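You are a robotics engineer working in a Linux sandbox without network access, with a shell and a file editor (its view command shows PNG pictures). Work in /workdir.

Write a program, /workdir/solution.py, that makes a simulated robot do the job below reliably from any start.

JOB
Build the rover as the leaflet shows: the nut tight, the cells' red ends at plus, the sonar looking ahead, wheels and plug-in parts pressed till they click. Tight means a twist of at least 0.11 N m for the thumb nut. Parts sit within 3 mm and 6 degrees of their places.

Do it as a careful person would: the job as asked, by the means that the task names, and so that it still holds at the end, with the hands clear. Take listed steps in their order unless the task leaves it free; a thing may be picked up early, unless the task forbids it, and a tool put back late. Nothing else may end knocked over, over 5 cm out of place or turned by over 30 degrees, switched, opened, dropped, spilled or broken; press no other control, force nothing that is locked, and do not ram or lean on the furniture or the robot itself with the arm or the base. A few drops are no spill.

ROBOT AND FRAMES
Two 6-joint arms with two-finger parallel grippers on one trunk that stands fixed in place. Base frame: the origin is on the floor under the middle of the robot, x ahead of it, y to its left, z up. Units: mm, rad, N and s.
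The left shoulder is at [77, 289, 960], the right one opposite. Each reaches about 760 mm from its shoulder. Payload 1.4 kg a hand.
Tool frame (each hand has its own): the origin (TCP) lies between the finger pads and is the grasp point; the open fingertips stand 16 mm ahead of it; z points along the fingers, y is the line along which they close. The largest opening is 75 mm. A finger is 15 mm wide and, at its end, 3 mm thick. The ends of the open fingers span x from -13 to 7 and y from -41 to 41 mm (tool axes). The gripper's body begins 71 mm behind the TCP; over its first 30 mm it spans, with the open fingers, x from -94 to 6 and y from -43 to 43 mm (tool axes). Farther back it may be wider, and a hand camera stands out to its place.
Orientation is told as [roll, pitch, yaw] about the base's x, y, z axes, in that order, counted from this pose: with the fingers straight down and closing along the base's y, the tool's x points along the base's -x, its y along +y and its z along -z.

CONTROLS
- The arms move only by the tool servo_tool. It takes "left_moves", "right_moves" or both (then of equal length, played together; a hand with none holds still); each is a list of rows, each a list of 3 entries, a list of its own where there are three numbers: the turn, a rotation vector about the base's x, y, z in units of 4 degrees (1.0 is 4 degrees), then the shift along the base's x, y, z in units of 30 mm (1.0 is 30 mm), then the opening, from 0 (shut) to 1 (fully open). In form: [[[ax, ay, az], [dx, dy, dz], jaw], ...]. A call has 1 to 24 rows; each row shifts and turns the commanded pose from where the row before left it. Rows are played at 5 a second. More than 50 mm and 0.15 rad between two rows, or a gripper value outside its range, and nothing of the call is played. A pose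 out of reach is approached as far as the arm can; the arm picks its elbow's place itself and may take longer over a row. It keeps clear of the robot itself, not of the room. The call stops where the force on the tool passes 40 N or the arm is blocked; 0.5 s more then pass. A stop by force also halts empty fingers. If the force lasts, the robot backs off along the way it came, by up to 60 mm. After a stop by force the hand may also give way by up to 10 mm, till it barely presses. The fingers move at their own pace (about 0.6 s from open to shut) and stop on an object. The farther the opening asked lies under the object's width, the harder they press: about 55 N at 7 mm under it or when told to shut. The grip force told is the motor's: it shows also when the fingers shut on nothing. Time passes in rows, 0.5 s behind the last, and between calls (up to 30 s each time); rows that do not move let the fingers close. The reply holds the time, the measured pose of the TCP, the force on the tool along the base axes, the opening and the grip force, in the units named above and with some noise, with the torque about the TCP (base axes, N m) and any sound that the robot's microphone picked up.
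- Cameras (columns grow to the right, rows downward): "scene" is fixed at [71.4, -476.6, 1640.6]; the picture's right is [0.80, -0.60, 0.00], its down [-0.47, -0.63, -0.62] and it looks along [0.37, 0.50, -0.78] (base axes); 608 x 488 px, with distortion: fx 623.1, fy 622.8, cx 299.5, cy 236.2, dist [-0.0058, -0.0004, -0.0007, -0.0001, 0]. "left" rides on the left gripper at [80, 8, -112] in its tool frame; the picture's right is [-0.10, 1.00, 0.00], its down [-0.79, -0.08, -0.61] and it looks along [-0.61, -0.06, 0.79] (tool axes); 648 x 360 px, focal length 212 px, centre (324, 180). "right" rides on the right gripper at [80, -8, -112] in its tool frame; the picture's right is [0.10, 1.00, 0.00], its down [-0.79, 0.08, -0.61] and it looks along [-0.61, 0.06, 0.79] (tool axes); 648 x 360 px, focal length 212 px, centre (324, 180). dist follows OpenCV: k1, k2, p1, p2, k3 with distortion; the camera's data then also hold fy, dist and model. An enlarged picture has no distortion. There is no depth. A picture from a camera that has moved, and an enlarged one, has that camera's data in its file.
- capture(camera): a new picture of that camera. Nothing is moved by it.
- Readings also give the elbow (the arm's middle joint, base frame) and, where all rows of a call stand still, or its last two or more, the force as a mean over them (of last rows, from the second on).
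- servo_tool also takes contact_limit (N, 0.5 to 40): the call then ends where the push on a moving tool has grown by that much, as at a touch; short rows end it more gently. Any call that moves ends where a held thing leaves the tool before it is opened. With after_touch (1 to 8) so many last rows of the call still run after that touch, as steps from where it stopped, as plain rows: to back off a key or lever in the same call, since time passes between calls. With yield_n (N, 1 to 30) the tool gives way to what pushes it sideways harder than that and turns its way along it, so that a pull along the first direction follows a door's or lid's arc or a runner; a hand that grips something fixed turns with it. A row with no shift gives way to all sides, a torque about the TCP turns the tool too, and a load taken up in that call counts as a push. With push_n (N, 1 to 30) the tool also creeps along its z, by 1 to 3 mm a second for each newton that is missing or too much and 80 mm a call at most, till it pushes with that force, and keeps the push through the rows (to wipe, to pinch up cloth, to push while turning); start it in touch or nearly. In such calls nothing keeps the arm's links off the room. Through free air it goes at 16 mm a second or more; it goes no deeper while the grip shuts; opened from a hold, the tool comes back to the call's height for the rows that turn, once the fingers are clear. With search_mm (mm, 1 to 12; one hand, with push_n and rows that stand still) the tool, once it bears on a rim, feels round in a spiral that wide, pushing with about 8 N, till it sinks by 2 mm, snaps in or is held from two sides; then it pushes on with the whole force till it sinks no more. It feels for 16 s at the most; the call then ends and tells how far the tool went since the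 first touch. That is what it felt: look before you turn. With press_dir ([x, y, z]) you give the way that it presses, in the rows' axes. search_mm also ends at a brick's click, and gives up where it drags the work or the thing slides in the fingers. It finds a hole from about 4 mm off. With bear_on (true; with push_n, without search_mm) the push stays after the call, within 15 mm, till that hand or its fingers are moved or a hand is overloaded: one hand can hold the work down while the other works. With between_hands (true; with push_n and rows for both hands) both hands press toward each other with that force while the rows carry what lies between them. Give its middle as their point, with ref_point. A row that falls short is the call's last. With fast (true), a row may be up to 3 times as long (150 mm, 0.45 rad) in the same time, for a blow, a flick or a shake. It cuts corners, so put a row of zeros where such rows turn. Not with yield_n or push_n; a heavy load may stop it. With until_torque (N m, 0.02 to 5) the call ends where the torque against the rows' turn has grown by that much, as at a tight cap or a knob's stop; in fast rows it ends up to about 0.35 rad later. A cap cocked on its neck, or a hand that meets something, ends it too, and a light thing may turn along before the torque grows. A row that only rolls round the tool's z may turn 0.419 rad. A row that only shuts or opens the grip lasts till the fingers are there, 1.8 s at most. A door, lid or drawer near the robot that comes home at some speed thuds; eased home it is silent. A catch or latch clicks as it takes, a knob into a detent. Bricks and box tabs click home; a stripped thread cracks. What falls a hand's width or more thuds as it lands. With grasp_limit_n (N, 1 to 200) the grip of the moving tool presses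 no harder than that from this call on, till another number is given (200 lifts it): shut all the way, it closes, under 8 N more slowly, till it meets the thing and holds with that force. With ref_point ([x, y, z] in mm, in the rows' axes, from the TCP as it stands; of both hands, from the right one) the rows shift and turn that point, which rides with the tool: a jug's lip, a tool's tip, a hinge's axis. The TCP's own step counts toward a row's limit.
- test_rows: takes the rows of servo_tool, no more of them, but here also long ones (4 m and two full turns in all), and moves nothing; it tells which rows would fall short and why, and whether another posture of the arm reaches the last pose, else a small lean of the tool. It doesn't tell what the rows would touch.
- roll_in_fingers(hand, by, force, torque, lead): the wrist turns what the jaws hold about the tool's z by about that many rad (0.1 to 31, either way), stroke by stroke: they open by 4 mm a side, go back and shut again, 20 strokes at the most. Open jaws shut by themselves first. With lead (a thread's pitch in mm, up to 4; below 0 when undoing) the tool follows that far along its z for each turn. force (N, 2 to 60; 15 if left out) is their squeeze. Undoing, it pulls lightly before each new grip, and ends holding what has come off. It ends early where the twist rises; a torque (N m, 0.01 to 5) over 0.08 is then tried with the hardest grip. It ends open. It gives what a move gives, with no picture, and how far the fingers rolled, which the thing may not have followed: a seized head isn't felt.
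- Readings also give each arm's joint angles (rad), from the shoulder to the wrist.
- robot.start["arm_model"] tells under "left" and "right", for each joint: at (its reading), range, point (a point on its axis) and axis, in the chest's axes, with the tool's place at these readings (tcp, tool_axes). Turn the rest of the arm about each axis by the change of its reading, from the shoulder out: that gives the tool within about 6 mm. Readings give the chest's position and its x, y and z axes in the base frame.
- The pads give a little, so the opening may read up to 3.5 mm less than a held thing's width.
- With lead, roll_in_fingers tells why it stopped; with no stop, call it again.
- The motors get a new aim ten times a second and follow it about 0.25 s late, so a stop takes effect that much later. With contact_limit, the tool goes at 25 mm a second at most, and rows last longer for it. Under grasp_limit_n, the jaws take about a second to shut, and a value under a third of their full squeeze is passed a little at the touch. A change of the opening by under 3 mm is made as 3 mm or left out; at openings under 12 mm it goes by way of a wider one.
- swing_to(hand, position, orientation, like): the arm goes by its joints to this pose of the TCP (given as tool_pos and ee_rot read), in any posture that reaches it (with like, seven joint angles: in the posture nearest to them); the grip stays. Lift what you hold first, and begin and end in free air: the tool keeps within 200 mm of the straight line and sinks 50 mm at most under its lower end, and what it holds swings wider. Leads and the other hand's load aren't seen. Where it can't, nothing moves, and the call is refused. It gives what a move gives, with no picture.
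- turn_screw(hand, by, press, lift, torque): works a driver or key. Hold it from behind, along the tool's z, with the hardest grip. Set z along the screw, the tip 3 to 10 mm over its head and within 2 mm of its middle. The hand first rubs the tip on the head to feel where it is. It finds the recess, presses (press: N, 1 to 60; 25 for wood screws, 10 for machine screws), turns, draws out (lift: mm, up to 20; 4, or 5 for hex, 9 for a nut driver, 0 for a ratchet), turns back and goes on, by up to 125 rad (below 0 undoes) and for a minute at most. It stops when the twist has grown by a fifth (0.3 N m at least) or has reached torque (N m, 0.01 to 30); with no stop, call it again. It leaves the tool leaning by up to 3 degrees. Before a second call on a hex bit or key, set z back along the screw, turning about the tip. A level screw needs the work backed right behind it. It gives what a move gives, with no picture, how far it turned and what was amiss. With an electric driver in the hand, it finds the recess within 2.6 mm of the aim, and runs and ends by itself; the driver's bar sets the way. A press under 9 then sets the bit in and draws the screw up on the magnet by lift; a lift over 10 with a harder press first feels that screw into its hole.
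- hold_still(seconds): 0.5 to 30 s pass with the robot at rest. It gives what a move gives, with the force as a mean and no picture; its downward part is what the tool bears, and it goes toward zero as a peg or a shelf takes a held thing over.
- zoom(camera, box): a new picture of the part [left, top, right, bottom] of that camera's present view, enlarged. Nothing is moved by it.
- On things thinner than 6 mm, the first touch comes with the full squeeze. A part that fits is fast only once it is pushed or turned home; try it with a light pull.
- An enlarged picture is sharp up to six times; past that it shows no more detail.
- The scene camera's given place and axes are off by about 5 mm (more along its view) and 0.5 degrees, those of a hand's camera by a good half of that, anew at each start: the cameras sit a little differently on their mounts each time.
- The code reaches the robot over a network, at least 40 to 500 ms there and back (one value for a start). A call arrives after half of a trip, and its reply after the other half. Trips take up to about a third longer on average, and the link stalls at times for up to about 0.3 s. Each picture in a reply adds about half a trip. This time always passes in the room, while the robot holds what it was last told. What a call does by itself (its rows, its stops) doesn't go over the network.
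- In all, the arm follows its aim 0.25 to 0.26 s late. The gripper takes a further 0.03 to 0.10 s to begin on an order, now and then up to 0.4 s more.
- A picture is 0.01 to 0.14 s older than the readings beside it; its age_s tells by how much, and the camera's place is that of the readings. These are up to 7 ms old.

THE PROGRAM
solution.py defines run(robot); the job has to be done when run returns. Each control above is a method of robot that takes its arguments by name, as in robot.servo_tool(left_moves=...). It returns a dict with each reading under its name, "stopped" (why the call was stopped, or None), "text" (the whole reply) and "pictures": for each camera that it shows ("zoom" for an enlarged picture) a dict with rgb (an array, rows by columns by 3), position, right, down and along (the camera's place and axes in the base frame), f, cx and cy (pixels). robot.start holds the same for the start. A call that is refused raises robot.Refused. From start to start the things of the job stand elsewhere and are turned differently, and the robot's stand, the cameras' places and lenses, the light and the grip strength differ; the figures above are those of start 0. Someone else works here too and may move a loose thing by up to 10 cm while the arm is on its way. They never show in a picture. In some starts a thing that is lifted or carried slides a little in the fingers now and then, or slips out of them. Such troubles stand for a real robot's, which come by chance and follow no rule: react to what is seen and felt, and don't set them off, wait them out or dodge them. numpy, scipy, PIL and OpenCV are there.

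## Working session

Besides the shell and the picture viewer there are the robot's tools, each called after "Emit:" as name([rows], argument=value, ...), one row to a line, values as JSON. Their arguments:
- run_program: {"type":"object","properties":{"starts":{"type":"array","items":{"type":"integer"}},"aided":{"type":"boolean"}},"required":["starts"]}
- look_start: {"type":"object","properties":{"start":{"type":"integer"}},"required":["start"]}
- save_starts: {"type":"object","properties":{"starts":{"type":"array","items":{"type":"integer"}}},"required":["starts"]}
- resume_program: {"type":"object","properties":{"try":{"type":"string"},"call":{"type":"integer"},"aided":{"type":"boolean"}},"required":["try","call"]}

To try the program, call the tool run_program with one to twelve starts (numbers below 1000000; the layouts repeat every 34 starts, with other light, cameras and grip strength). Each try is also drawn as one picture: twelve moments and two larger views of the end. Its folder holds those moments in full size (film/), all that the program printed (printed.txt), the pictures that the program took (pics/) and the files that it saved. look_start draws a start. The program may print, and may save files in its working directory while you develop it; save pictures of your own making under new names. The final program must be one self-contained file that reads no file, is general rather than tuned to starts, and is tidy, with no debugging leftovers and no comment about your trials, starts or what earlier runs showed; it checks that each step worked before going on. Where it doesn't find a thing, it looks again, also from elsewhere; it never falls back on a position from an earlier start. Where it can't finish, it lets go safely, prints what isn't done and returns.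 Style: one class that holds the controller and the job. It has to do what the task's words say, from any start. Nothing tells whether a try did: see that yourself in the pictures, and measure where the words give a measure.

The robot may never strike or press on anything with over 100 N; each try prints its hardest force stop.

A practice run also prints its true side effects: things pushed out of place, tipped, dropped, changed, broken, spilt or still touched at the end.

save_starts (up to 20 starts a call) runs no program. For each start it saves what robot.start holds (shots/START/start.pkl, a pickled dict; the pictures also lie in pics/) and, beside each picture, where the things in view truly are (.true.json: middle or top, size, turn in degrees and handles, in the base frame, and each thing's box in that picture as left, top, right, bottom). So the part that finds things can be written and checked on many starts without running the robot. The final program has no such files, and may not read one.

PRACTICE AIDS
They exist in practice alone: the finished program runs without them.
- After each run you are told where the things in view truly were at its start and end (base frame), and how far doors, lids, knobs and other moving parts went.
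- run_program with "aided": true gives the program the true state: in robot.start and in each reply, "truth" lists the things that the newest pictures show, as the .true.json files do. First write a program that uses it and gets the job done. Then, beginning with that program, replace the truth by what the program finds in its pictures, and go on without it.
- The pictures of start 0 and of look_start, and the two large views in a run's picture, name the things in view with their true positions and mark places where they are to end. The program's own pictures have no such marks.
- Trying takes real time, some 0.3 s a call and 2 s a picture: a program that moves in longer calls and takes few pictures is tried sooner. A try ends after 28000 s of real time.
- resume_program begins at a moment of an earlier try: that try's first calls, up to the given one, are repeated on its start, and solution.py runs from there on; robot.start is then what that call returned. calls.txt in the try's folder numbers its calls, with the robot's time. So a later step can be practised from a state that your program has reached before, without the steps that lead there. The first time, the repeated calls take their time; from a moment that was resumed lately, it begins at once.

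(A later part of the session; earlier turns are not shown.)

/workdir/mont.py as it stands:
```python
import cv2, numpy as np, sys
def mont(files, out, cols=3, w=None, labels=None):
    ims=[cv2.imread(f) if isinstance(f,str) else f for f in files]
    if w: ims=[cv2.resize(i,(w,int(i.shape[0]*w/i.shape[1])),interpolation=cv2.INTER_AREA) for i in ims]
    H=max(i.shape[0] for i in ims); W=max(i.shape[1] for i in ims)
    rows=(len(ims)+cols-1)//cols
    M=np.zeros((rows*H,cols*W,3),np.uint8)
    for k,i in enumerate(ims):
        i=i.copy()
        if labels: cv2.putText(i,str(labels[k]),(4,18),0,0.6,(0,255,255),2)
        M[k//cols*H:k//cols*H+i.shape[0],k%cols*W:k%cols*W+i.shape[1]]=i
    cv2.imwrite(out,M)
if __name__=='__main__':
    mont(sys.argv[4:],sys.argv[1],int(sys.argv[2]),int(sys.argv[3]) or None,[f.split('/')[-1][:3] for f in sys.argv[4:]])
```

```bash
cd /workdir; cat > solution.py <<'EOF'
import numpy as np, pickle, cv2
def run(robot):
    # mosaic at 6x
    x0,y0=210,10
    tiles=[]
    for j in range(2):
        for i in range(3):
            box=[x0+90*i,y0+15+75*j,x0+90*i+101,y0+15+75*j+81]
            r=robot.zoom(camera='scene',box=box)
            p=r['pictures']['zoom']; print(p['f'],p['cx'],p['cy'])
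    for box in ([300,170,400,250],[320,160,420,240],[320,235,420,320],[170,190,280,280],[270,230,340,320],[400,180,480,250],[400,250,480,320]):
        r=robot.zoom(camera='scene',box=box)
EOF
```

```text
(no output)
```

Emit:
run_program(starts=[9])

```text
start 9: the program ran to its end; ended at 5 s after 13 calls; force stops 0; side effects: none; picture: runs/004_start9/film.png
truly, at the start (base frame, mm): rover chassis middle [388.0, -113.0, 766.0], turned -90.0 degrees; gear motor middle [378.0, -10.0, 750.0], turned -119.0 degrees; gear motor middle [396.0, -234.0, 750.0], turned -111.0 degrees; motor clamp middle [277.0, 3.0, 746.0], turned -155.0 degrees; rover wheel middle [429.0, 190.0, 768.0], turned -152.0 degrees; round cell middle [411.0, 135.0, 755.0], turned -62.0 degrees; line sensor middle [463.0, -272.0, 747.0], turned 39.0 degrees; rover wheel middle [467.0, 120.0, 768.0], turned -152.0 degrees; round cell middle [376.0, 116.0, 755.0], turned -62.0 degrees; line sensor middle [256.0, -265.0, 747.0], turned -130.0 degrees; thumb nut middle [472.0, -12.0, 747.0], turned -114.0 degrees; rover controller middle [401.0, -415.0, 748.0], turned 51.0 degrees; radio module middle [284.0, -218.0, 748.0], turned 119.0 degrees; sonar module middle [467.0, -225.0, 750.0], turned 177.0 degrees; tail lamp middle [304.0, -261.0, 748.0], turned -171.0 degrees; small propeller middle [307.0, 495.0, 746.0], turned -89.0 degrees
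truly, at the end (base frame, mm): rover chassis middle [388.0, -113.0, 766.0], turned -90.0 degrees; gear motor middle [378.0, -10.0, 750.0], turned -119.0 degrees; gear motor middle [396.0, -234.0, 750.0], turned -111.0 degrees; motor clamp middle [277.0, 3.0, 746.0], turned -155.0 degrees; rover wheel middle [429.0, 190.0, 768.0], turned -152.0 degrees; round cell middle [411.0, 135.0, 755.0], turned -62.0 degrees; line sensor middle [463.0, -272.0, 747.0], turned 39.0 degrees; rover wheel middle [467.0, 120.0, 768.0], turned -152.0 degrees; round cell middle [376.0, 116.0, 755.0], turned -62.0 degrees; line sensor middle [256.0, -265.0, 747.0], turned -130.0 degrees; thumb nut middle [472.0, -12.0, 747.0], turned -114.0 degrees; rover controller middle [401.0, -415.0, 748.0], turned 51.0 degrees; radio module middle [284.0, -218.0, 748.0], turned 119.0 degrees; sonar module middle [467.0, -225.0, 750.0], turned 177.0 degrees; tail lamp middle [304.0, -261.0, 748.0], turned -171.0 degrees; small propeller middle [307.0, 495.0, 746.0], turned -89.0 degrees
3556.2 538.1 1268.0
3552.5 -2.0 1267.1
3552.5 -542.2 1267.1
3556.2 537.8 817.6
3556.2 -2.3 817.6
3552.5 -541.9 817.3
```

```bash
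cd /workdir; python3 mont.py tmp/a.png 3 0 runs/004_start9/pics/00[1-6]_zoom.png;  python3 mont.py tmp/b.png 3 0 runs/004_start9/pics/00[89]_zoom.png runs/004_start9/pics/01*_zoom.png
```

```text
(no output)
```

View /workdir/tmp/a.png

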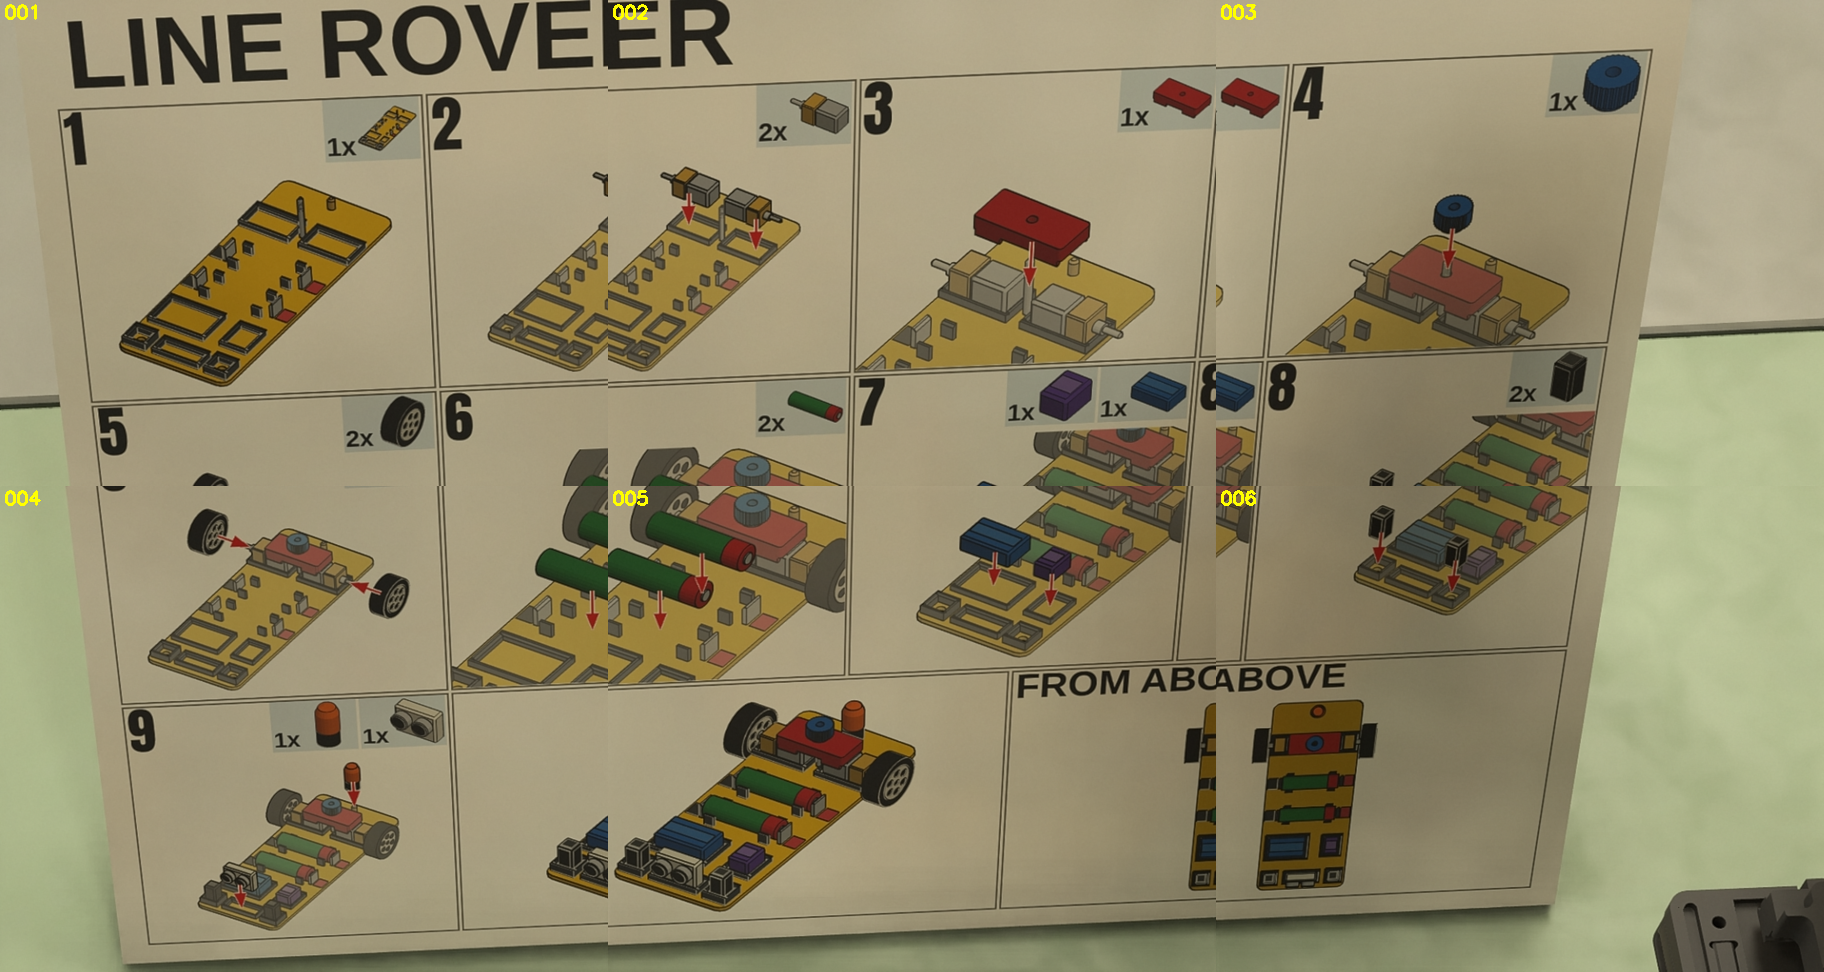

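View /workdir/tmp/b.png

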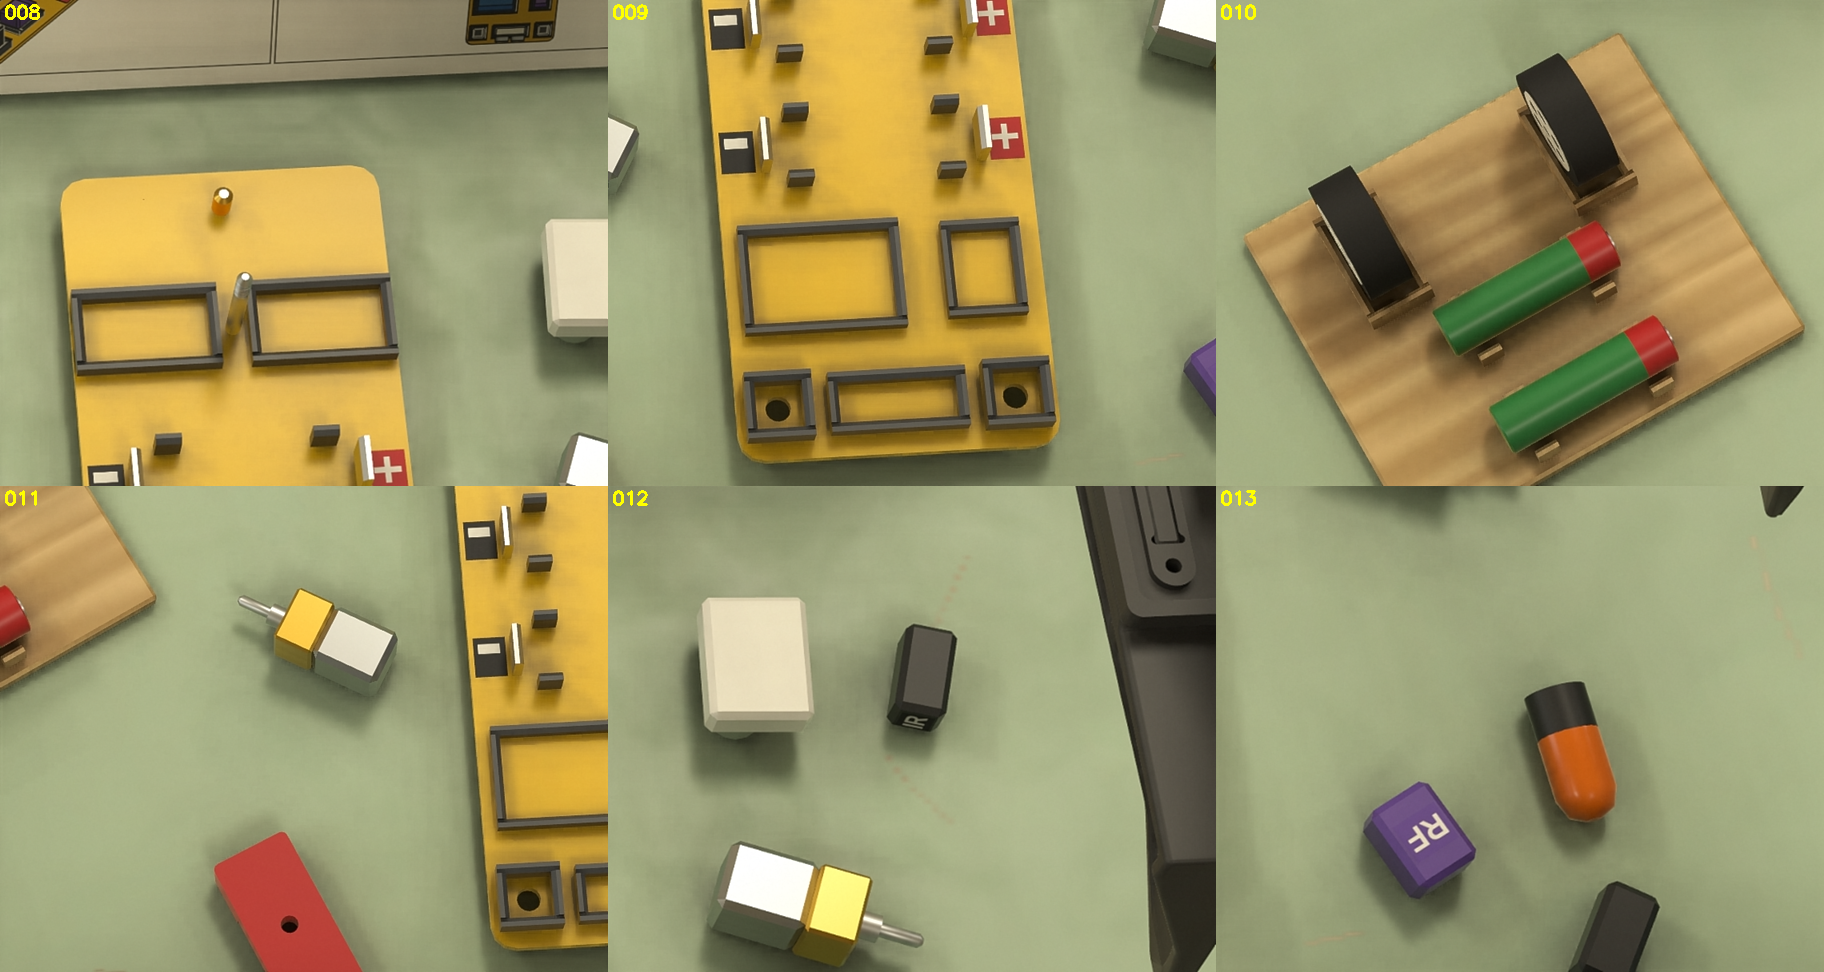

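```bash
cd /workdir; cat > solution.py <<'EOF'
import numpy as np, pickle, cv2, os, sys, time
def run(robot):
    print(os.getcwd(), __file__, os.path.exists('/workdir/mont.py'), os.cpu_count(), sys.version)
    def mv(rows,**k):
        t=time.time()
        r=robot.servo_tool(left_moves=rows,**k)
        print(rows[0],len(rows),'->',r['clock'],r['left_tool_pos'],r['left_ee_rot'],r['left_wrist_force'],r['left_width'],r['stopped'],list(r['pictures']),round(time.time()-t,1))
        return r
    Z=[0,0,0]
    print(robot.start['left_tool_pos'])
    r=mv([[Z,Z,1]])
    print(r['text']); print(list(r))
    mv([[Z,Z,1]]*3)
    mv([[Z,[0,-1,0],1]]*10)
    mv([[Z,Z,1]]*3)
    mv([[Z,[0,0,-1],1]]*3)
    mv([[Z,Z,1]]*3)
    for d in ([1,0,0],[-1,0,0],[0,1,0],[0,-1,0],[0,0,1],[0,0,-1]):
        for i in range(6):
            mv([[Z,list(np.array(d)/30*1.0),1]])
    r=robot.capture(camera='left'); print(r['text'])
    r=robot.zoom(camera='left',box=[216,120,432,240]); print(r['text'])
    r=mv([[Z,Z,0]])
    r=robot.zoom(camera='left',box=[216,120,432,240]); print(r['text'])
    print(robot.test_rows(left_moves=[[Z,[20,0,0],1]])['text'])
    print(robot.hold_still(seconds=0.5)['text'])
EOF
```

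```text
(no output)
```

Emit:
run_program(starts=[9])

```text
start 9: the program ran to its end; ended at 49 s after 48 calls; force stops 0; side effects: none; picture: runs/005_start9/film.png
truly, at the start (base frame, mm): rover chassis middle [388.0, -113.0, 766.0], turned -90.0 degrees; gear motor middle [378.0, -10.0, 750.0], turned -119.0 degrees; gear motor middle [396.0, -234.0, 750.0], turned -111.0 degrees; motor clamp middle [277.0, 3.0, 746.0], turned -155.0 degrees; rover wheel middle [429.0, 190.0, 768.0], turned -152.0 degrees; round cell middle [411.0, 135.0, 755.0], turned -62.0 degrees; line sensor middle [463.0, -272.0, 747.0], turned 39.0 degrees; rover wheel middle [467.0, 120.0, 768.0], turned -152.0 degrees; round cell middle [376.0, 116.0, 755.0], turned -62.0 degrees; line sensor middle [256.0, -265.0, 747.0], turned -130.0 degrees; thumb nut middle [472.0, -12.0, 747.0], turned -114.0 degrees; rover controller middle [401.0, -415.0, 748.0], turned 51.0 degrees; radio module middle [284.0, -218.0, 748.0], turned 119.0 degrees; sonar module middle [467.0, -225.0, 750.0], turned 177.0 degrees; tail lamp middle [304.0, -261.0, 748.0], turned -171.0 degrees; small propeller middle [307.0, 495.0, 746.0], turned -89.0 degrees
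truly, at the end (base frame, mm): rover chassis middle [388.0, -113.0, 766.0], turned -90.0 degrees; gear motor middle [378.0, -10.0, 750.0], turned -119.0 degrees; gear motor middle [396.0, -234.0, 750.0], turned -111.0 degrees; motor clamp middle [277.0, 3.0, 746.0], turned -155.0 degrees; rover wheel middle [429.0, 190.0, 768.0], turned -152.0 degrees; round cell middle [411.0, 135.0, 755.0], turned -62.0 degrees; line sensor middle [463.0, -272.0, 747.0], turned 39.0 degrees; rover wheel middle [467.0, 120.0, 768.0], turned -152.0 degrees; round cell middle [376.0, 116.0, 755.0], turned -62.0 degrees; line sensor middle [256.0, -265.0, 747.0], turned -130.0 degrees; thumb nut middle [472.0, -12.0, 747.0], turned -114.0 degrees; rover controller middle [401.0, -415.0, 748.0], turned 51.0 degrees; radio module middle [284.0, -218.0, 748.0], turned 119.0 degrees; sonar module middle [467.0, -225.0, 750.0], turned 177.0 degrees; tail lamp middle [304.0, -261.0, 748.0], turned -171.0 degrees; wheel rest middle [417.0, 138.0, 747.0], turned -62.0 degrees
float64(0.0), np.float64(0.0), np.float64(0.03333333333333333)], 1] 1 -> 37.4 [310.3, 63.7, 868.1] [0.01, 0.024, 0.009] [-0.3, 0.7, -1.0] 75.0 None [] 0.3
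[[0, 0, 0], [np.float64(0.0), np.float64(0.0), np.float64(0.03333333333333333)], 1] 1 -> 38.4 [309.8, 64.1, 868.6] [0.012, 0.028, 0.009] [-0.6, 1.2, -1.1] 75.0 None [] 0.3
[[0, 0, 0], [np.float64(0.0), np.float64(0.0), np.float64(-0.03333333333333333)], 1] 1 -> 39.4 [309.8, 64.1, 868.7] [0.012, 0.028, 0.009] [-1.7, 0.4, -0.5] 75.0 None [] 0.3
[[0, 0, 0], [np.float64(0.0), np.float64(0.0), np.float64(-0.03333333333333333)], 1] 1 -> 40.4 [309.8, 64.0, 868.7] [0.012, 0.026, 0.009] [-0.4, 1.5, -1.2] 75.0 None [] 0.5
[[0, 0, 0], [np.float64(0.0), np.float64(0.0), np.float64(-0.03333333333333333)], 1] 1 -> 41.3 [309.9, 63.9, 868.7] [0.011, 0.026, 0.009] [-0.3, -0.2, -0.9] 75.0 None [] 0.3
[[0, 0, 0], [np.float64(0.0), np.float64(0.0), np.float64(-0.03333333333333333)], 1] 1 -> 42.3 [310.0, 63.8, 868.7] [0.011, 0.026, 0.009] [-0.9, 1.1, -0.8] 75.0 None [] 0.4
[[0, 0, 0], [np.float64(0.0), np.float64(0.0), np.float64(-0.03333333333333333)], 1] 1 -> 43.3 [310.5, 63.6, 868.7] [0.01, 0.025, 0.009] [-0.7, -0.5, -0.1] 75.0 None [] 0.4
[[0, 0, 0], [np.float64(0.0), np.float64(0.0), np.float64(-0.03333333333333333)], 1] 1 -> 44.2 [311.1, 62.9, 868.6] [0.007, 0.023, 0.009] [-0.2, 0.4, -0.7] 75.0 None [] 0.4
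taken
3.00 times; it has an f, cx and cy of its own
[[0, 0, 0], [0, 0, 0], 0] 1 -> 46.6 [311.8, 62.2, 868.3] [0.005, 0.019, 0.011] [0.0, 1.0, -0.2] 0.0 None [] 0.6
3.00 times; it has an f, cx and cy of its own
left hand would fall short: row 1 (row 1: joint 4 at its end (1 is at the shoulder); short by 446.0 mm and 0.0 rad; no clear posture reaches the last pose from here)
clock: 48.5
left_tool_pos: [311.9, 62.3, 868.4]
left_ee_rot: [0.005, 0.019, 0.011]
left_wrist_force: [-0.4, 0.5, 0.8]
left_mean force: [0.16, 0.31, 0.24]
left_moment: [-0.03, 0.02, 0.0]
left_width: 0.0
left_grasp_force: 43.3
left_joint angles: [0.674, 0.496, 0.0, 1.656, 1.009, 1.564, 0.684]
left_elbow: [174.0, 209.1, 1192.1]
right_tool_pos: [310.6, -297.2, 959.3]
right_ee_rot: [0.011, -0.004, 0.007]
right_wrist_force: [-0.2, 0.3, 0.8]
right_mean force: [-0.16, -0.04, 0.29]
right_moment: [0.01, 0.01, -0.01]
right_width: 75.0
right_grasp_force: 0.0
right_joint angles: [0.005, 0.086, 0.0, 1.819, 1.234, 1.56, -0.002]
right_elbow: [101.8, -300.0, 1222.8]
chest position: [-0.1, -0.0, 960.0]
chest axes: [[1.0, 0.0, 0.0], [0.0, 1.0, 0.0], [0.0, 0.0, 1.0]]
```

```bash
cd /workdir; d=$(ls -d runs/* | tail -1); sed 's/np.float64//g' $d/printed.txt | head -90; ls $d/pics | head -30
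```

```text
/workdir/runs/005_start9 solution.py True 2 3.13.15 (main, Aug  5 2026, 12:25:43) [GCC 15.3.0]
[312.7, 360.7, 958.0]
[[0, 0, 0], [0, 0, 0], 1] 1 -> 0.9 [312.6, 360.7, 958.0] [0.003, 0.014, 0.014] [-0.5, 0.1, 0.5] 75.0 None [] 0.5
clock: 0.9
left_tool_pos: [312.6, 360.7, 958.0]
left_ee_rot: [0.003, 0.014, 0.014]
left_wrist_force: [-0.5, 0.1, 0.5]
left_mean force: [0.1, -0.37, -0.3]
left_moment: [0.0, 0.02, -0.05]
left_width: 75.0
left_grasp_force: 0.1
left_joint angles: [-0.201, 0.133, 0.0, 1.773, 1.25, 1.576, -0.187]
left_elbow: [113.9, 311.0, 1222.1]
right_tool_pos: [310.6, -297.3, 959.2]
right_ee_rot: [0.011, -0.004, 0.007]
right_wrist_force: [-0.3, -0.2, -0.2]
right_mean force: [0.07, -0.32, -0.1]
right_moment: [-0.01, 0.02, -0.02]
right_width: 75.0
right_grasp_force: 0.1
right_joint angles: [0.005, 0.086, 0.0, 1.819, 1.234, 1.56, -0.002]
right_elbow: [103.1, -300.1, 1223.2]
left joints allow a turn about the tool's z of: [1.92, -2.269]
chest position: [-0.1, -0.0, 960.0]
chest axes: [[1.0, 0.0, 0.0], [0.0, 1.0, 0.0], [0.0, 0.0, 1.0]]
['stopped', 'text', 'clock', 'left_tool_pos', 'left_ee_rot', 'left_wrist_force', 'left_mean force', 'left_moment', 'left_width', 'left_grasp_force', 'left_joint angles', 'left_elbow', 'right_tool_pos', 'right_ee_rot', 'right_wrist_force', 'right_mean force', 'right_moment', 'right_width', 'right_grasp_force', 'right_joint angles', 'right_elbow', "left joints allow a turn about the tool's z of", 'chest position', 'chest axes', 'pictures']
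[[0, 0, 0], [0, 0, 0], 1] 3 -> 2.2 [312.6, 360.7, 958.0] [0.003, 0.014, 0.014] [-0.7, -0.1, 0.1] 75.0 None [] 0.5
[[0, 0, 0], [0, -1, 0], 1] 10 -> 5.0 [312.9, 62.0, 960.0] [-0.009, 0.002, -0.009] [-1.4, 0.3, -0.8] 75.0 None [] 1.1
[[0, 0, 0], [0, 0, 0], 1] 3 -> 6.4 [310.7, 63.2, 960.8] [-0.002, 0.01, 0.003] [-1.3, 1.7, -1.0] 75.0 None [] 0.8
[[0, 0, 0], [0, 0, -1], 1] 3 -> 7.8 [309.9, 63.3, 877.7] [0.007, 0.022, 0.005] [0.5, 0.1, 1.2] 75.0 None [] 0.6
[[0, 0, 0], [0, 0, 0], 1] 3 -> 9.2 [314.0, 59.8, 876.7] [-0.007, 0.005, 0.005] [0.1, 0.0, 1.1] 75.0 None [] 0.5
[[0, 0, 0], [(0.03333333333333333), (0.0), (0.0)], 1] 1 -> 10.1 [314.5, 60.0, 876.6] [-0.007, 0.004, 0.007] [0.6, -0.4, 0.8] 75.0 None [] 0.3
[[0, 0, 0], [(0.03333333333333333), (0.0), (0.0)], 1] 1 -> 11.1 [314.6, 60.2, 876.5] [-0.007, 0.004, 0.007] [-0.9, 0.4, 0.0] 75.0 None [] 0.6
[[0, 0, 0], [(0.03333333333333333), (0.0), (0.0)], 1] 1 -> 12.1 [314.6, 60.5, 875.0] [-0.004, 0.009, 0.007] [-1.8, 1.6, 0.1] 75.0 None [] 0.3
[[0, 0, 0], [(0.03333333333333333), (0.0), (0.0)], 1] 1 -> 13.1 [314.5, 60.5, 874.5] [-0.004, 0.009, 0.007] [-0.3, 0.4, 0.9] 75.0 None [] 0.4
[[0, 0, 0], [(0.03333333333333333), (0.0), (0.0)], 1] 1 -> 14.0 [314.3, 60.6, 873.3] [0.0, 0.012, 0.007] [-2.1, 1.0, 0.4] 75.0 None [] 0.3
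[[0, 0, 0], [(0.03333333333333333), (0.0), (0.0)], 1] 1 -> 15.0 [314.9, 61.7, 871.9] [0.002, 0.016, 0.01] [-2.0, 0.7, 0.8] 75.0 None [] 0.3
[[0, 0, 0], [(-0.03333333333333333), (0.0), (0.0)], 1] 1 -> 16.0 [314.8, 61.7, 871.8] [0.002, 0.016, 0.01] [-0.7, 0.8, 0.0] 75.0 None [] 0.4
[[0, 0, 0], [(-0.03333333333333333), (0.0), (0.0)], 1] 1 -> 16.9 [314.7, 61.5, 871.8] [0.002, 0.016, 0.01] [-1.1, 0.2, 1.3] 75.0 None [] 0.6
[[0, 0, 0], [(-0.03333333333333333), (0.0), (0.0)], 1] 1 -> 17.9 [314.9, 60.9, 871.8] [0.0, 0.014, 0.01] [0.1, 0.6, 0.5] 75.0 None [] 0.3
[[0, 0, 0], [(-0.03333333333333333), (0.0), (0.0)], 1] 1 -> 18.9 [315.2, 60.7, 871.7] [0.0, 0.012, 0.011] [-0.3, 0.1, 0.5] 75.0 None [] 0.3
[[0, 0, 0], [(-0.03333333333333333), (0.0), (0.0)], 1] 1 -> 19.9 [315.1, 60.4, 871.4] [-0.002, 0.01, 0.009] [0.0, -0.3, 0.8] 75.0 None [] 0.3
[[0, 0, 0], [(-0.03333333333333333), (0.0), (0.0)], 1] 1 -> 20.8 [315.0, 60.4, 871.3] [-0.002, 0.01, 0.009] [1.3, -0.4, 0.3] 75.0 None [] 0.3
[[0, 0, 0], [(0.0), (0.03333333333333333), (0.0)], 1] 1 -> 21.8 [314.9, 60.4, 871.3] [-0.002, 0.012, 0.009] [1.1, -1.0, 0.9] 75.0 None [] 0.4
[[0, 0, 0], [(0.0), (0.03333333333333333), (0.0)], 1] 1 -> 22.8 [314.3, 61.4, 870.6] [0.002, 0.014, 0.009] [0.9, -1.5, 0.3] 75.0 None [] 0.5
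[[0, 0, 0], [(0.0), (0.03333333333333333), (0.0)], 1] 1 -> 23.8 [313.1, 62.5, 869.3] [0.004, 0.018, 0.01] [0.8, -1.3, -0.1] 75.0 None [] 0.3
[[0, 0, 0], [(0.0), (0.03333333333333333), (0.0)], 1] 1 -> 24.8 [312.9, 63.4, 868.3] [0.005, 0.019, 0.011] [2.5, -0.1, 0.7] 75.0 None [] 0.3
[[0, 0, 0], [(0.0), (0.03333333333333333), (0.0)], 1] 1 -> 25.7 [313.1, 63.5, 868.3] [0.005, 0.019, 0.013] [0.9, -1.1, -0.8] 75.0 None [] 0.3
[[0, 0, 0], [(0.0), (0.03333333333333333), (0.0)], 1] 1 -> 26.7 [312.5, 64.1, 867.7] [0.005, 0.019, 0.013] [2.4, -0.9, -0.5] 75.0 None [] 0.3
[[0, 0, 0], [(0.0), (-0.03333333333333333), (0.0)], 1] 1 -> 27.7 [312.2, 64.1, 867.4] [0.007, 0.021, 0.012] [1.2, -1.3, 0.2] 75.0 None [] 0.3
[[0, 0, 0], [(0.0), (-0.03333333333333333), (0.0)], 1] 1 -> 28.7 [312.2, 64.1, 867.4] [0.007, 0.021, 0.012] [0.9, -1.4, 0.5] 75.0 None [] 0.5
[[0, 0, 0], [(0.0), (-0.03333333333333333), (0.0)], 1] 1 -> 29.6 [312.1, 64.0, 867.5] [0.007, 0.021, 0.01] [0.6, -0.9, 0.3] 75.0 None [] 0.3
[[0, 0, 0], [(0.0), (-0.03333333333333333), (0.0)], 1] 1 -> 30.6 [311.9, 63.7, 867.5] [0.007, 0.021, 0.01] [0.4, -0.4, 0.2] 75.0 None [] 0.3
[[0, 0, 0], [(0.0), (-0.03333333333333333), (0.0)], 1] 1 -> 31.6 [311.2, 63.1, 867.6] [0.007, 0.021, 0.009] [0.2, -0.1, -0.1] 75.0 None [] 0.3
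[[0, 0, 0], [(0.0), (-0.03333333333333333), (0.0)], 1] 1 -> 32.6 [311.2, 63.0, 867.7] [0.007, 0.021, 0.009] [-0.4, 1.0, 0.7] 75.0 None [] 0.3
[[0, 0, 0], [(0.0), (0.0), (0.03333333333333333)], 1] 1 -> 33.5 [311.2, 63.0, 867.7] [0.007, 0.021, 0.009] [-1.0, 0.7, -0.6] 75.0 None [] 0.3
[[0, 0, 0], [(0.0), (0.0), (0.03333333333333333)], 1] 1 -> 34.5 [311.3, 62.9, 867.8] [0.007, 0.021, 0.009] [-0.9, 0.0, 0.5] 75.0 None [] 0.5
[[0, 0, 0], [(0.0), (0.0), (0.03333333333333333)], 1] 1 -> 35.5 [311.1, 62.8, 867.8] [0.007, 0.021, 0.009] [-0.1, 1.5, -1.2] 75.0 None [] 0.3
[[0, 0, 0], [(0.0), (0.0), (0.03333333333333333)], 1] 1 -> 36.4 [310.8, 62.9, 868.0] [0.007, 0.021, 0.007] [-0.6, 0.8, -0.5] 75.0 None [] 0.3
[[0, 0, 0], [(0.0), (0.0), (0.03333333333333333)], 1] 1 -> 37.4 [310.3, 63.7, 868.1] [0.01, 0.024, 0.009] [-0.3, 0.7, -1.0] 75.0 None [] 0.3
[[0, 0, 0], [(0.0), (0.0), (0.03333333333333333)], 1] 1 -> 38.4 [309.8, 64.1, 868.6] [0.012, 0.028, 0.009] [-0.6, 1.2, -1.1] 75.0 None [] 0.3
[[0, 0, 0], [(0.0), (0.0), (-0.03333333333333333)], 1] 1 -> 39.4 [309.8, 64.1, 868.7] [0.012, 0.028, 0.009] [-1.7, 0.4, -0.5] 75.0 None [] 0.3
[[0, 0, 0], [(0.0), (0.0), (-0.03333333333333333)], 1] 1 -> 40.4 [309.8, 64.0, 868.7] [0.012, 0.026, 0.009] [-0.4, 1.5, -1.2] 75.0 None [] 0.5
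[[0, 0, 0], [(0.0), (0.0), (-0.03333333333333333)], 1] 1 -> 41.3 [309.9, 63.9, 868.7] [0.011, 0.026, 0.009] [-0.3, -0.2, -0.9] 75.0 None [] 0.3
[[0, 0, 0], [(0.0), (0.0), (-0.03333333333333333)], 1] 1 -> 42.3 [310.0, 63.8, 868.7] [0.011, 0.026, 0.009] [-0.9, 1.1, -0.8] 75.0 None [] 0.4
[[0, 0, 0], [(0.0), (0.0), (-0.03333333333333333)], 1] 1 -> 43.3 [310.5, 63.6, 868.7] [0.01, 0.025, 0.009] [-0.7, -0.5, -0.1] 75.0 None [] 0.4
[[0, 0, 0], [(0.0), (0.0), (-0.03333333333333333)], 1] 1 -> 44.2 [311.1, 62.9, 868.6] [0.007, 0.023, 0.009] [-0.2, 0.4, -0.7] 75.0 None [] 0.4
taken
3.00 times; it has an f, cx and cy of its own
[[0, 0, 0], [0, 0, 0], 0] 1 -> 46.6 [311.8, 62.2, 868.3] [0.005, 0.019, 0.011] [0.0, 1.0, -0.2] 0.0 None [] 0.6
3.00 times; it has an f, cx and cy of its own
left hand would fall short: row 1 (row 1: joint 4 at its end (1 is at the shoulder); short by 446.0 mm and 0.0 rad; no clear posture reaches the last pose from here)
clock: 48.5
left_tool_pos: [311.9, 62.3, 868.4]
left_ee_rot: [0.005, 0.019, 0.011]
left_wrist_force: [-0.4, 0.5, 0.8]
left_mean force: [0.16, 0.31, 0.24]
left_moment: [-0.03, 0.02, 0.0]
left_width: 0.0
left_grasp_force: 43.3
left_joint angles: [0.674, 0.496, 0.0, 1.656, 1.009, 1.564, 0.684]
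left_elbow: [174.0, 209.1, 1192.1]
right_tool_pos: [310.6, -297.2, 959.3]
right_ee_rot: [0.011, -0.004, 0.007]
right_wrist_force: [-0.2, 0.3, 0.8]
right_mean force: [-0.16, -0.04, 0.29]
right_moment: [0.01, 0.01, -0.01]
right_width: 75.0
right_grasp_force: 0.0
right_joint angles: [0.005, 0.086, 0.0, 1.819, 1.234, 1.56, -0.002]
000_left.json
000_left.png
000_right.json
000_right.png
000_scene.json
000_scene.png
050_left.json
050_left.png
052_zoom.json
052_zoom.png
054_zoom.json
054_zoom.png
```

```bash
cd /workdir; python3 mont.py tmp/a.png 2 0 runs/005_start9/pics/05*.png; cat runs/005_start9/pics/05*.json
```

```text
{"position": [233.5, 69.3, 982.0], "right": [0.0894, 0.996, 0.0036], "down": [0.8009, -0.0741, 0.5942], "along": [0.5921, -0.0502, -0.8042], "f": 211.9, "cx": 324.0, "cy": 180.0, "age_s": 0.015}{"position": [233.5, 69.2, 982.0], "right": [0.0894, 0.996, 0.0035], "down": [0.8008, -0.074, 0.5944], "along": [0.5923, -0.0504, -0.8041], "f": 635.8, "cx": 324.0, "cy": 180.0, "age_s": 0.013}{"position": [233.4, 68.8, 981.7], "right": [0.0868, 0.9962, 0.0034], "down": [0.7999, -0.0717, 0.5959], "along": [0.5939, -0.049, -0.8031], "f": 635.8, "cx": 324.0, "cy": 180.0, "age_s": 0.041}
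```

View /workdir/tmp/a.png

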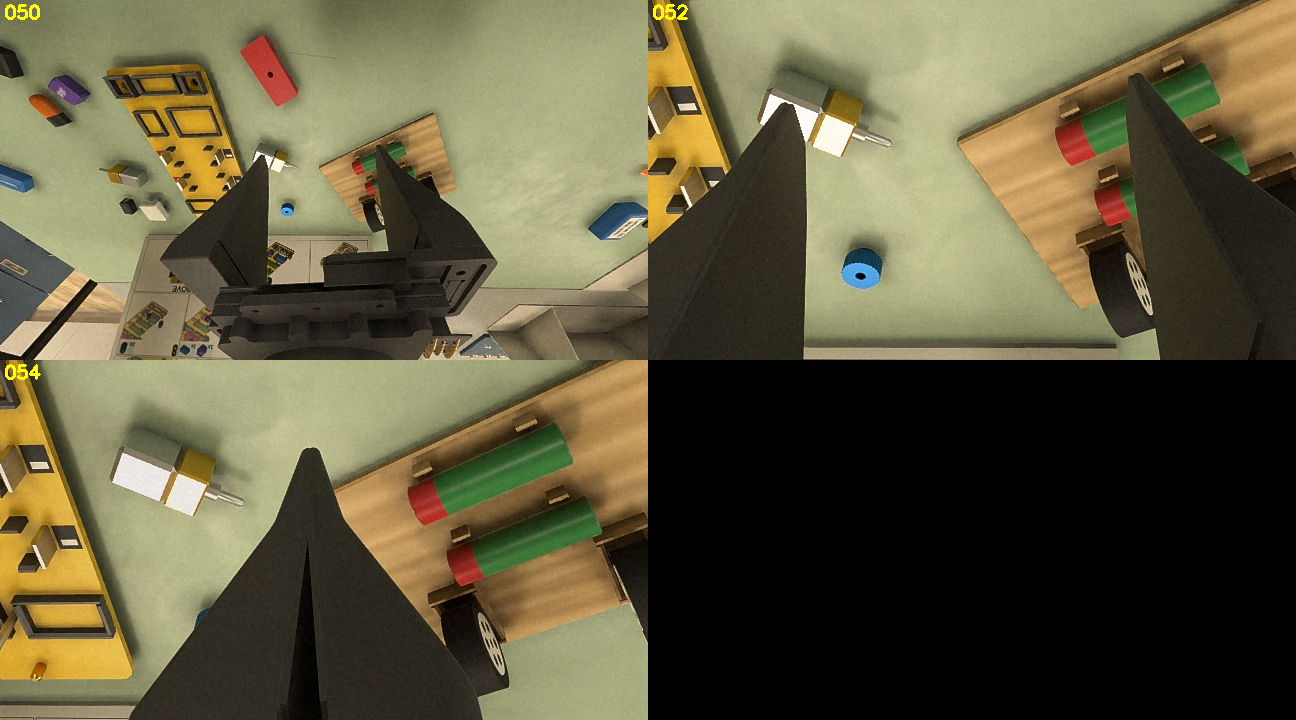

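```bash
cd /workdir
cat > solution.py <<'EOF'
import numpy as np, pickle, cv2, os, sys, time
def run(robot):
    p=robot.start['pictures']['scene']
    def px(P):
        d=np.array(P)-p['position']
        return p['cx']+p['f']*(d@p['right'])/(d@p['along']), p['cy']+p['f']*(d@p['down'])/(d@p['along'])
    pts=[]
    for t in robot.start['truth']:
        c=np.array(t['centre']); a=np.radians(t['yaw'])
        if t['name']=='rover chassis':
            for s in (-85,0,85): pts.append(c+s*np.array([-np.sin(a),np.cos(a),0])-[0,0,10])
        elif t['name'] not in('small propeller','wheel rest'): pts.append(c)
    for P in pts:
        u,v=px(P); u=min(max(u,51),556); v=min(max(v,41),446)
        robot.zoom(camera='scene',box=[int(u-50),int(v-40),int(u+51),int(v+41)])
EOF
```

```text
(no output)
```

Emit:
run_program(starts=[14,25], aided=true)

```text
start 14: the program ran to its end; ended at 10 s after 17 calls; force stops 0; side effects: none; picture: runs/006_start14/film.png
truly, at the start (base frame, mm): rover chassis middle [339.0, -85.0, 766.0], turned -100.0 degrees; gear motor middle [251.0, 81.0, 750.0], turned -108.0 degrees; gear motor middle [269.0, -230.0, 750.0], turned -59.0 degrees; motor clamp middle [308.0, 148.0, 746.0], turned 98.0 degrees; rover wheel middle [475.0, 264.0, 768.0], turned -177.0 degrees; round cell middle [435.0, 222.0, 755.0], turned -87.0 degrees; line sensor middle [462.0, 33.0, 747.0], turned 174.0 degrees; rover wheel middle [479.0, 184.0, 768.0], turned -177.0 degrees; round cell middle [395.0, 219.0, 755.0], turned -87.0 degrees; line sensor middle [414.0, 74.0, 747.0], turned -140.0 degrees; thumb nut middle [506.0, -28.0, 747.0], turned 163.0 degrees; rover controller middle [386.0, -197.0, 748.0], turned 6.0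 degrees; radio module middle [320.0, -190.0, 748.0], turned -9.0 degrees; sonar module middle [631.0, -325.0, 750.0], turned 89.0 degrees; tail lamp middle [393.0, -295.0, 748.0], turned -36.0 degrees; wheel rest middle [442.0, 222.0, 747.0], turned -87.0 degrees
truly, at the end (base frame, mm): rover chassis middle [339.0, -85.0, 766.0], turned -100.0 degrees; gear motor middle [251.0, 81.0, 750.0], turned -108.0 degrees; gear motor middle [269.0, -230.0, 750.0], turned -59.0 degrees; motor clamp middle [308.0, 148.0, 746.0], turned 98.0 degrees; rover wheel middle [475.0, 264.0, 768.0], turned -177.0 degrees; round cell middle [435.0, 222.0, 755.0], turned -87.0 degrees; line sensor middle [462.0, 33.0, 747.0], turned 174.0 degrees; rover wheel middle [479.0, 184.0, 768.0], turned -177.0 degrees; round cell middle [395.0, 219.0, 755.0], turned -87.0 degrees; line sensor middle [414.0, 74.0, 747.0], turned -140.0 degrees; thumb nut middle [506.0, -28.0, 747.0], turned 163.0 degrees; rover controller middle [386.0, -197.0, 748.0], turned 6.0 degrees; radio module middle [320.0, -190.0, 748.0], turned -9.0 degrees; sonar module middle [631.0, -325.0, 750.0], turned 89.0 degrees; tail lamp middle [393.0, -295.0, 748.0], turned -36.0 degrees; wheel rest middle [442.0, 222.0, 747.0], turned -87.0 degrees

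start 25: the program ran to its end; ended at 3 s after 17 calls; force stops 0; side effects: none; picture: runs/006_start25/film.png
truly, at the start (base frame, mm): rover chassis middle [434.0, 59.0, 766.0], turned -91.0 degrees; gear motor middle [355.0, 204.0, 750.0], turned -67.0 degrees; gear motor middle [460.0, -50.0, 750.0], turned -90.0 degrees; motor clamp middle [419.0, 265.0, 746.0], turned 126.0 degrees; rover wheel middle [595.0, 318.0, 768.0], turned -178.0 degrees; round cell middle [554.0, 277.0, 755.0], turned -88.0 degrees; line sensor middle [434.0, -140.0, 747.0], turned -77.0 degrees; rover wheel middle [597.0, 238.0, 768.0], turned -178.0 degrees; round cell middle [514.0, 276.0, 755.0], turned -88.0 degrees; line sensor middle [608.0, -16.0, 747.0], turned 94.0 degrees; thumb nut middle [531.0, 152.0, 747.0], turned -67.0 degrees; rover controller middle [584.0, -179.0, 748.0], turned -147.0 degrees; radio module middle [636.0, -299.0, 748.0], turned -13.0 degrees; sonar module middle [490.0, -128.0, 750.0], turned 139.0 degrees; tail lamp middle [372.0, -128.0, 748.0], turned -150.0 degrees; small propeller middle [355.0, 645.0, 746.0], turned -86.0 degrees
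truly, at the end (base frame, mm): rover chassis middle [434.0, 59.0, 766.0], turned -91.0 degrees; gear motor middle [355.0, 204.0, 750.0], turned -67.0 degrees; gear motor middle [460.0, -50.0, 750.0], turned -90.0 degrees; motor clamp middle [419.0, 265.0, 746.0], turned 126.0 degrees; rover wheel middle [595.0, 318.0, 768.0], turned -178.0 degrees; round cell middle [554.0, 277.0, 755.0], turned -88.0 degrees; line sensor middle [434.0, -140.0, 747.0], turned -77.0 degrees; rover wheel middle [597.0, 238.0, 768.0], turned -178.0 degrees; round cell middle [514.0, 276.0, 755.0], turned -88.0 degrees; line sensor middle [608.0, -16.0, 747.0], turned 94.0 degrees; thumb nut middle [531.0, 152.0, 747.0], turned -67.0 degrees; rover controller middle [584.0, -179.0, 748.0], turned -147.0 degrees; radio module middle [636.0, -299.0, 748.0], turned -13.0 degrees; sonar module middle [490.0, -128.0, 750.0], turned 139.0 degrees; tail lamp middle [372.0, -128.0, 748.0], turned -150.0 degrees; small propeller middle [355.0, 645.0, 746.0], turned -86.0 degrees
```

```bash
cd /workdir; d=runs/006_start14/pics; python3 mont.py tmp/a.png 3 0 $d/00{1,2,3,4,6,8}_zoom.png $d/01{2,6,7}_zoom.png
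```

```text
(no output)
```

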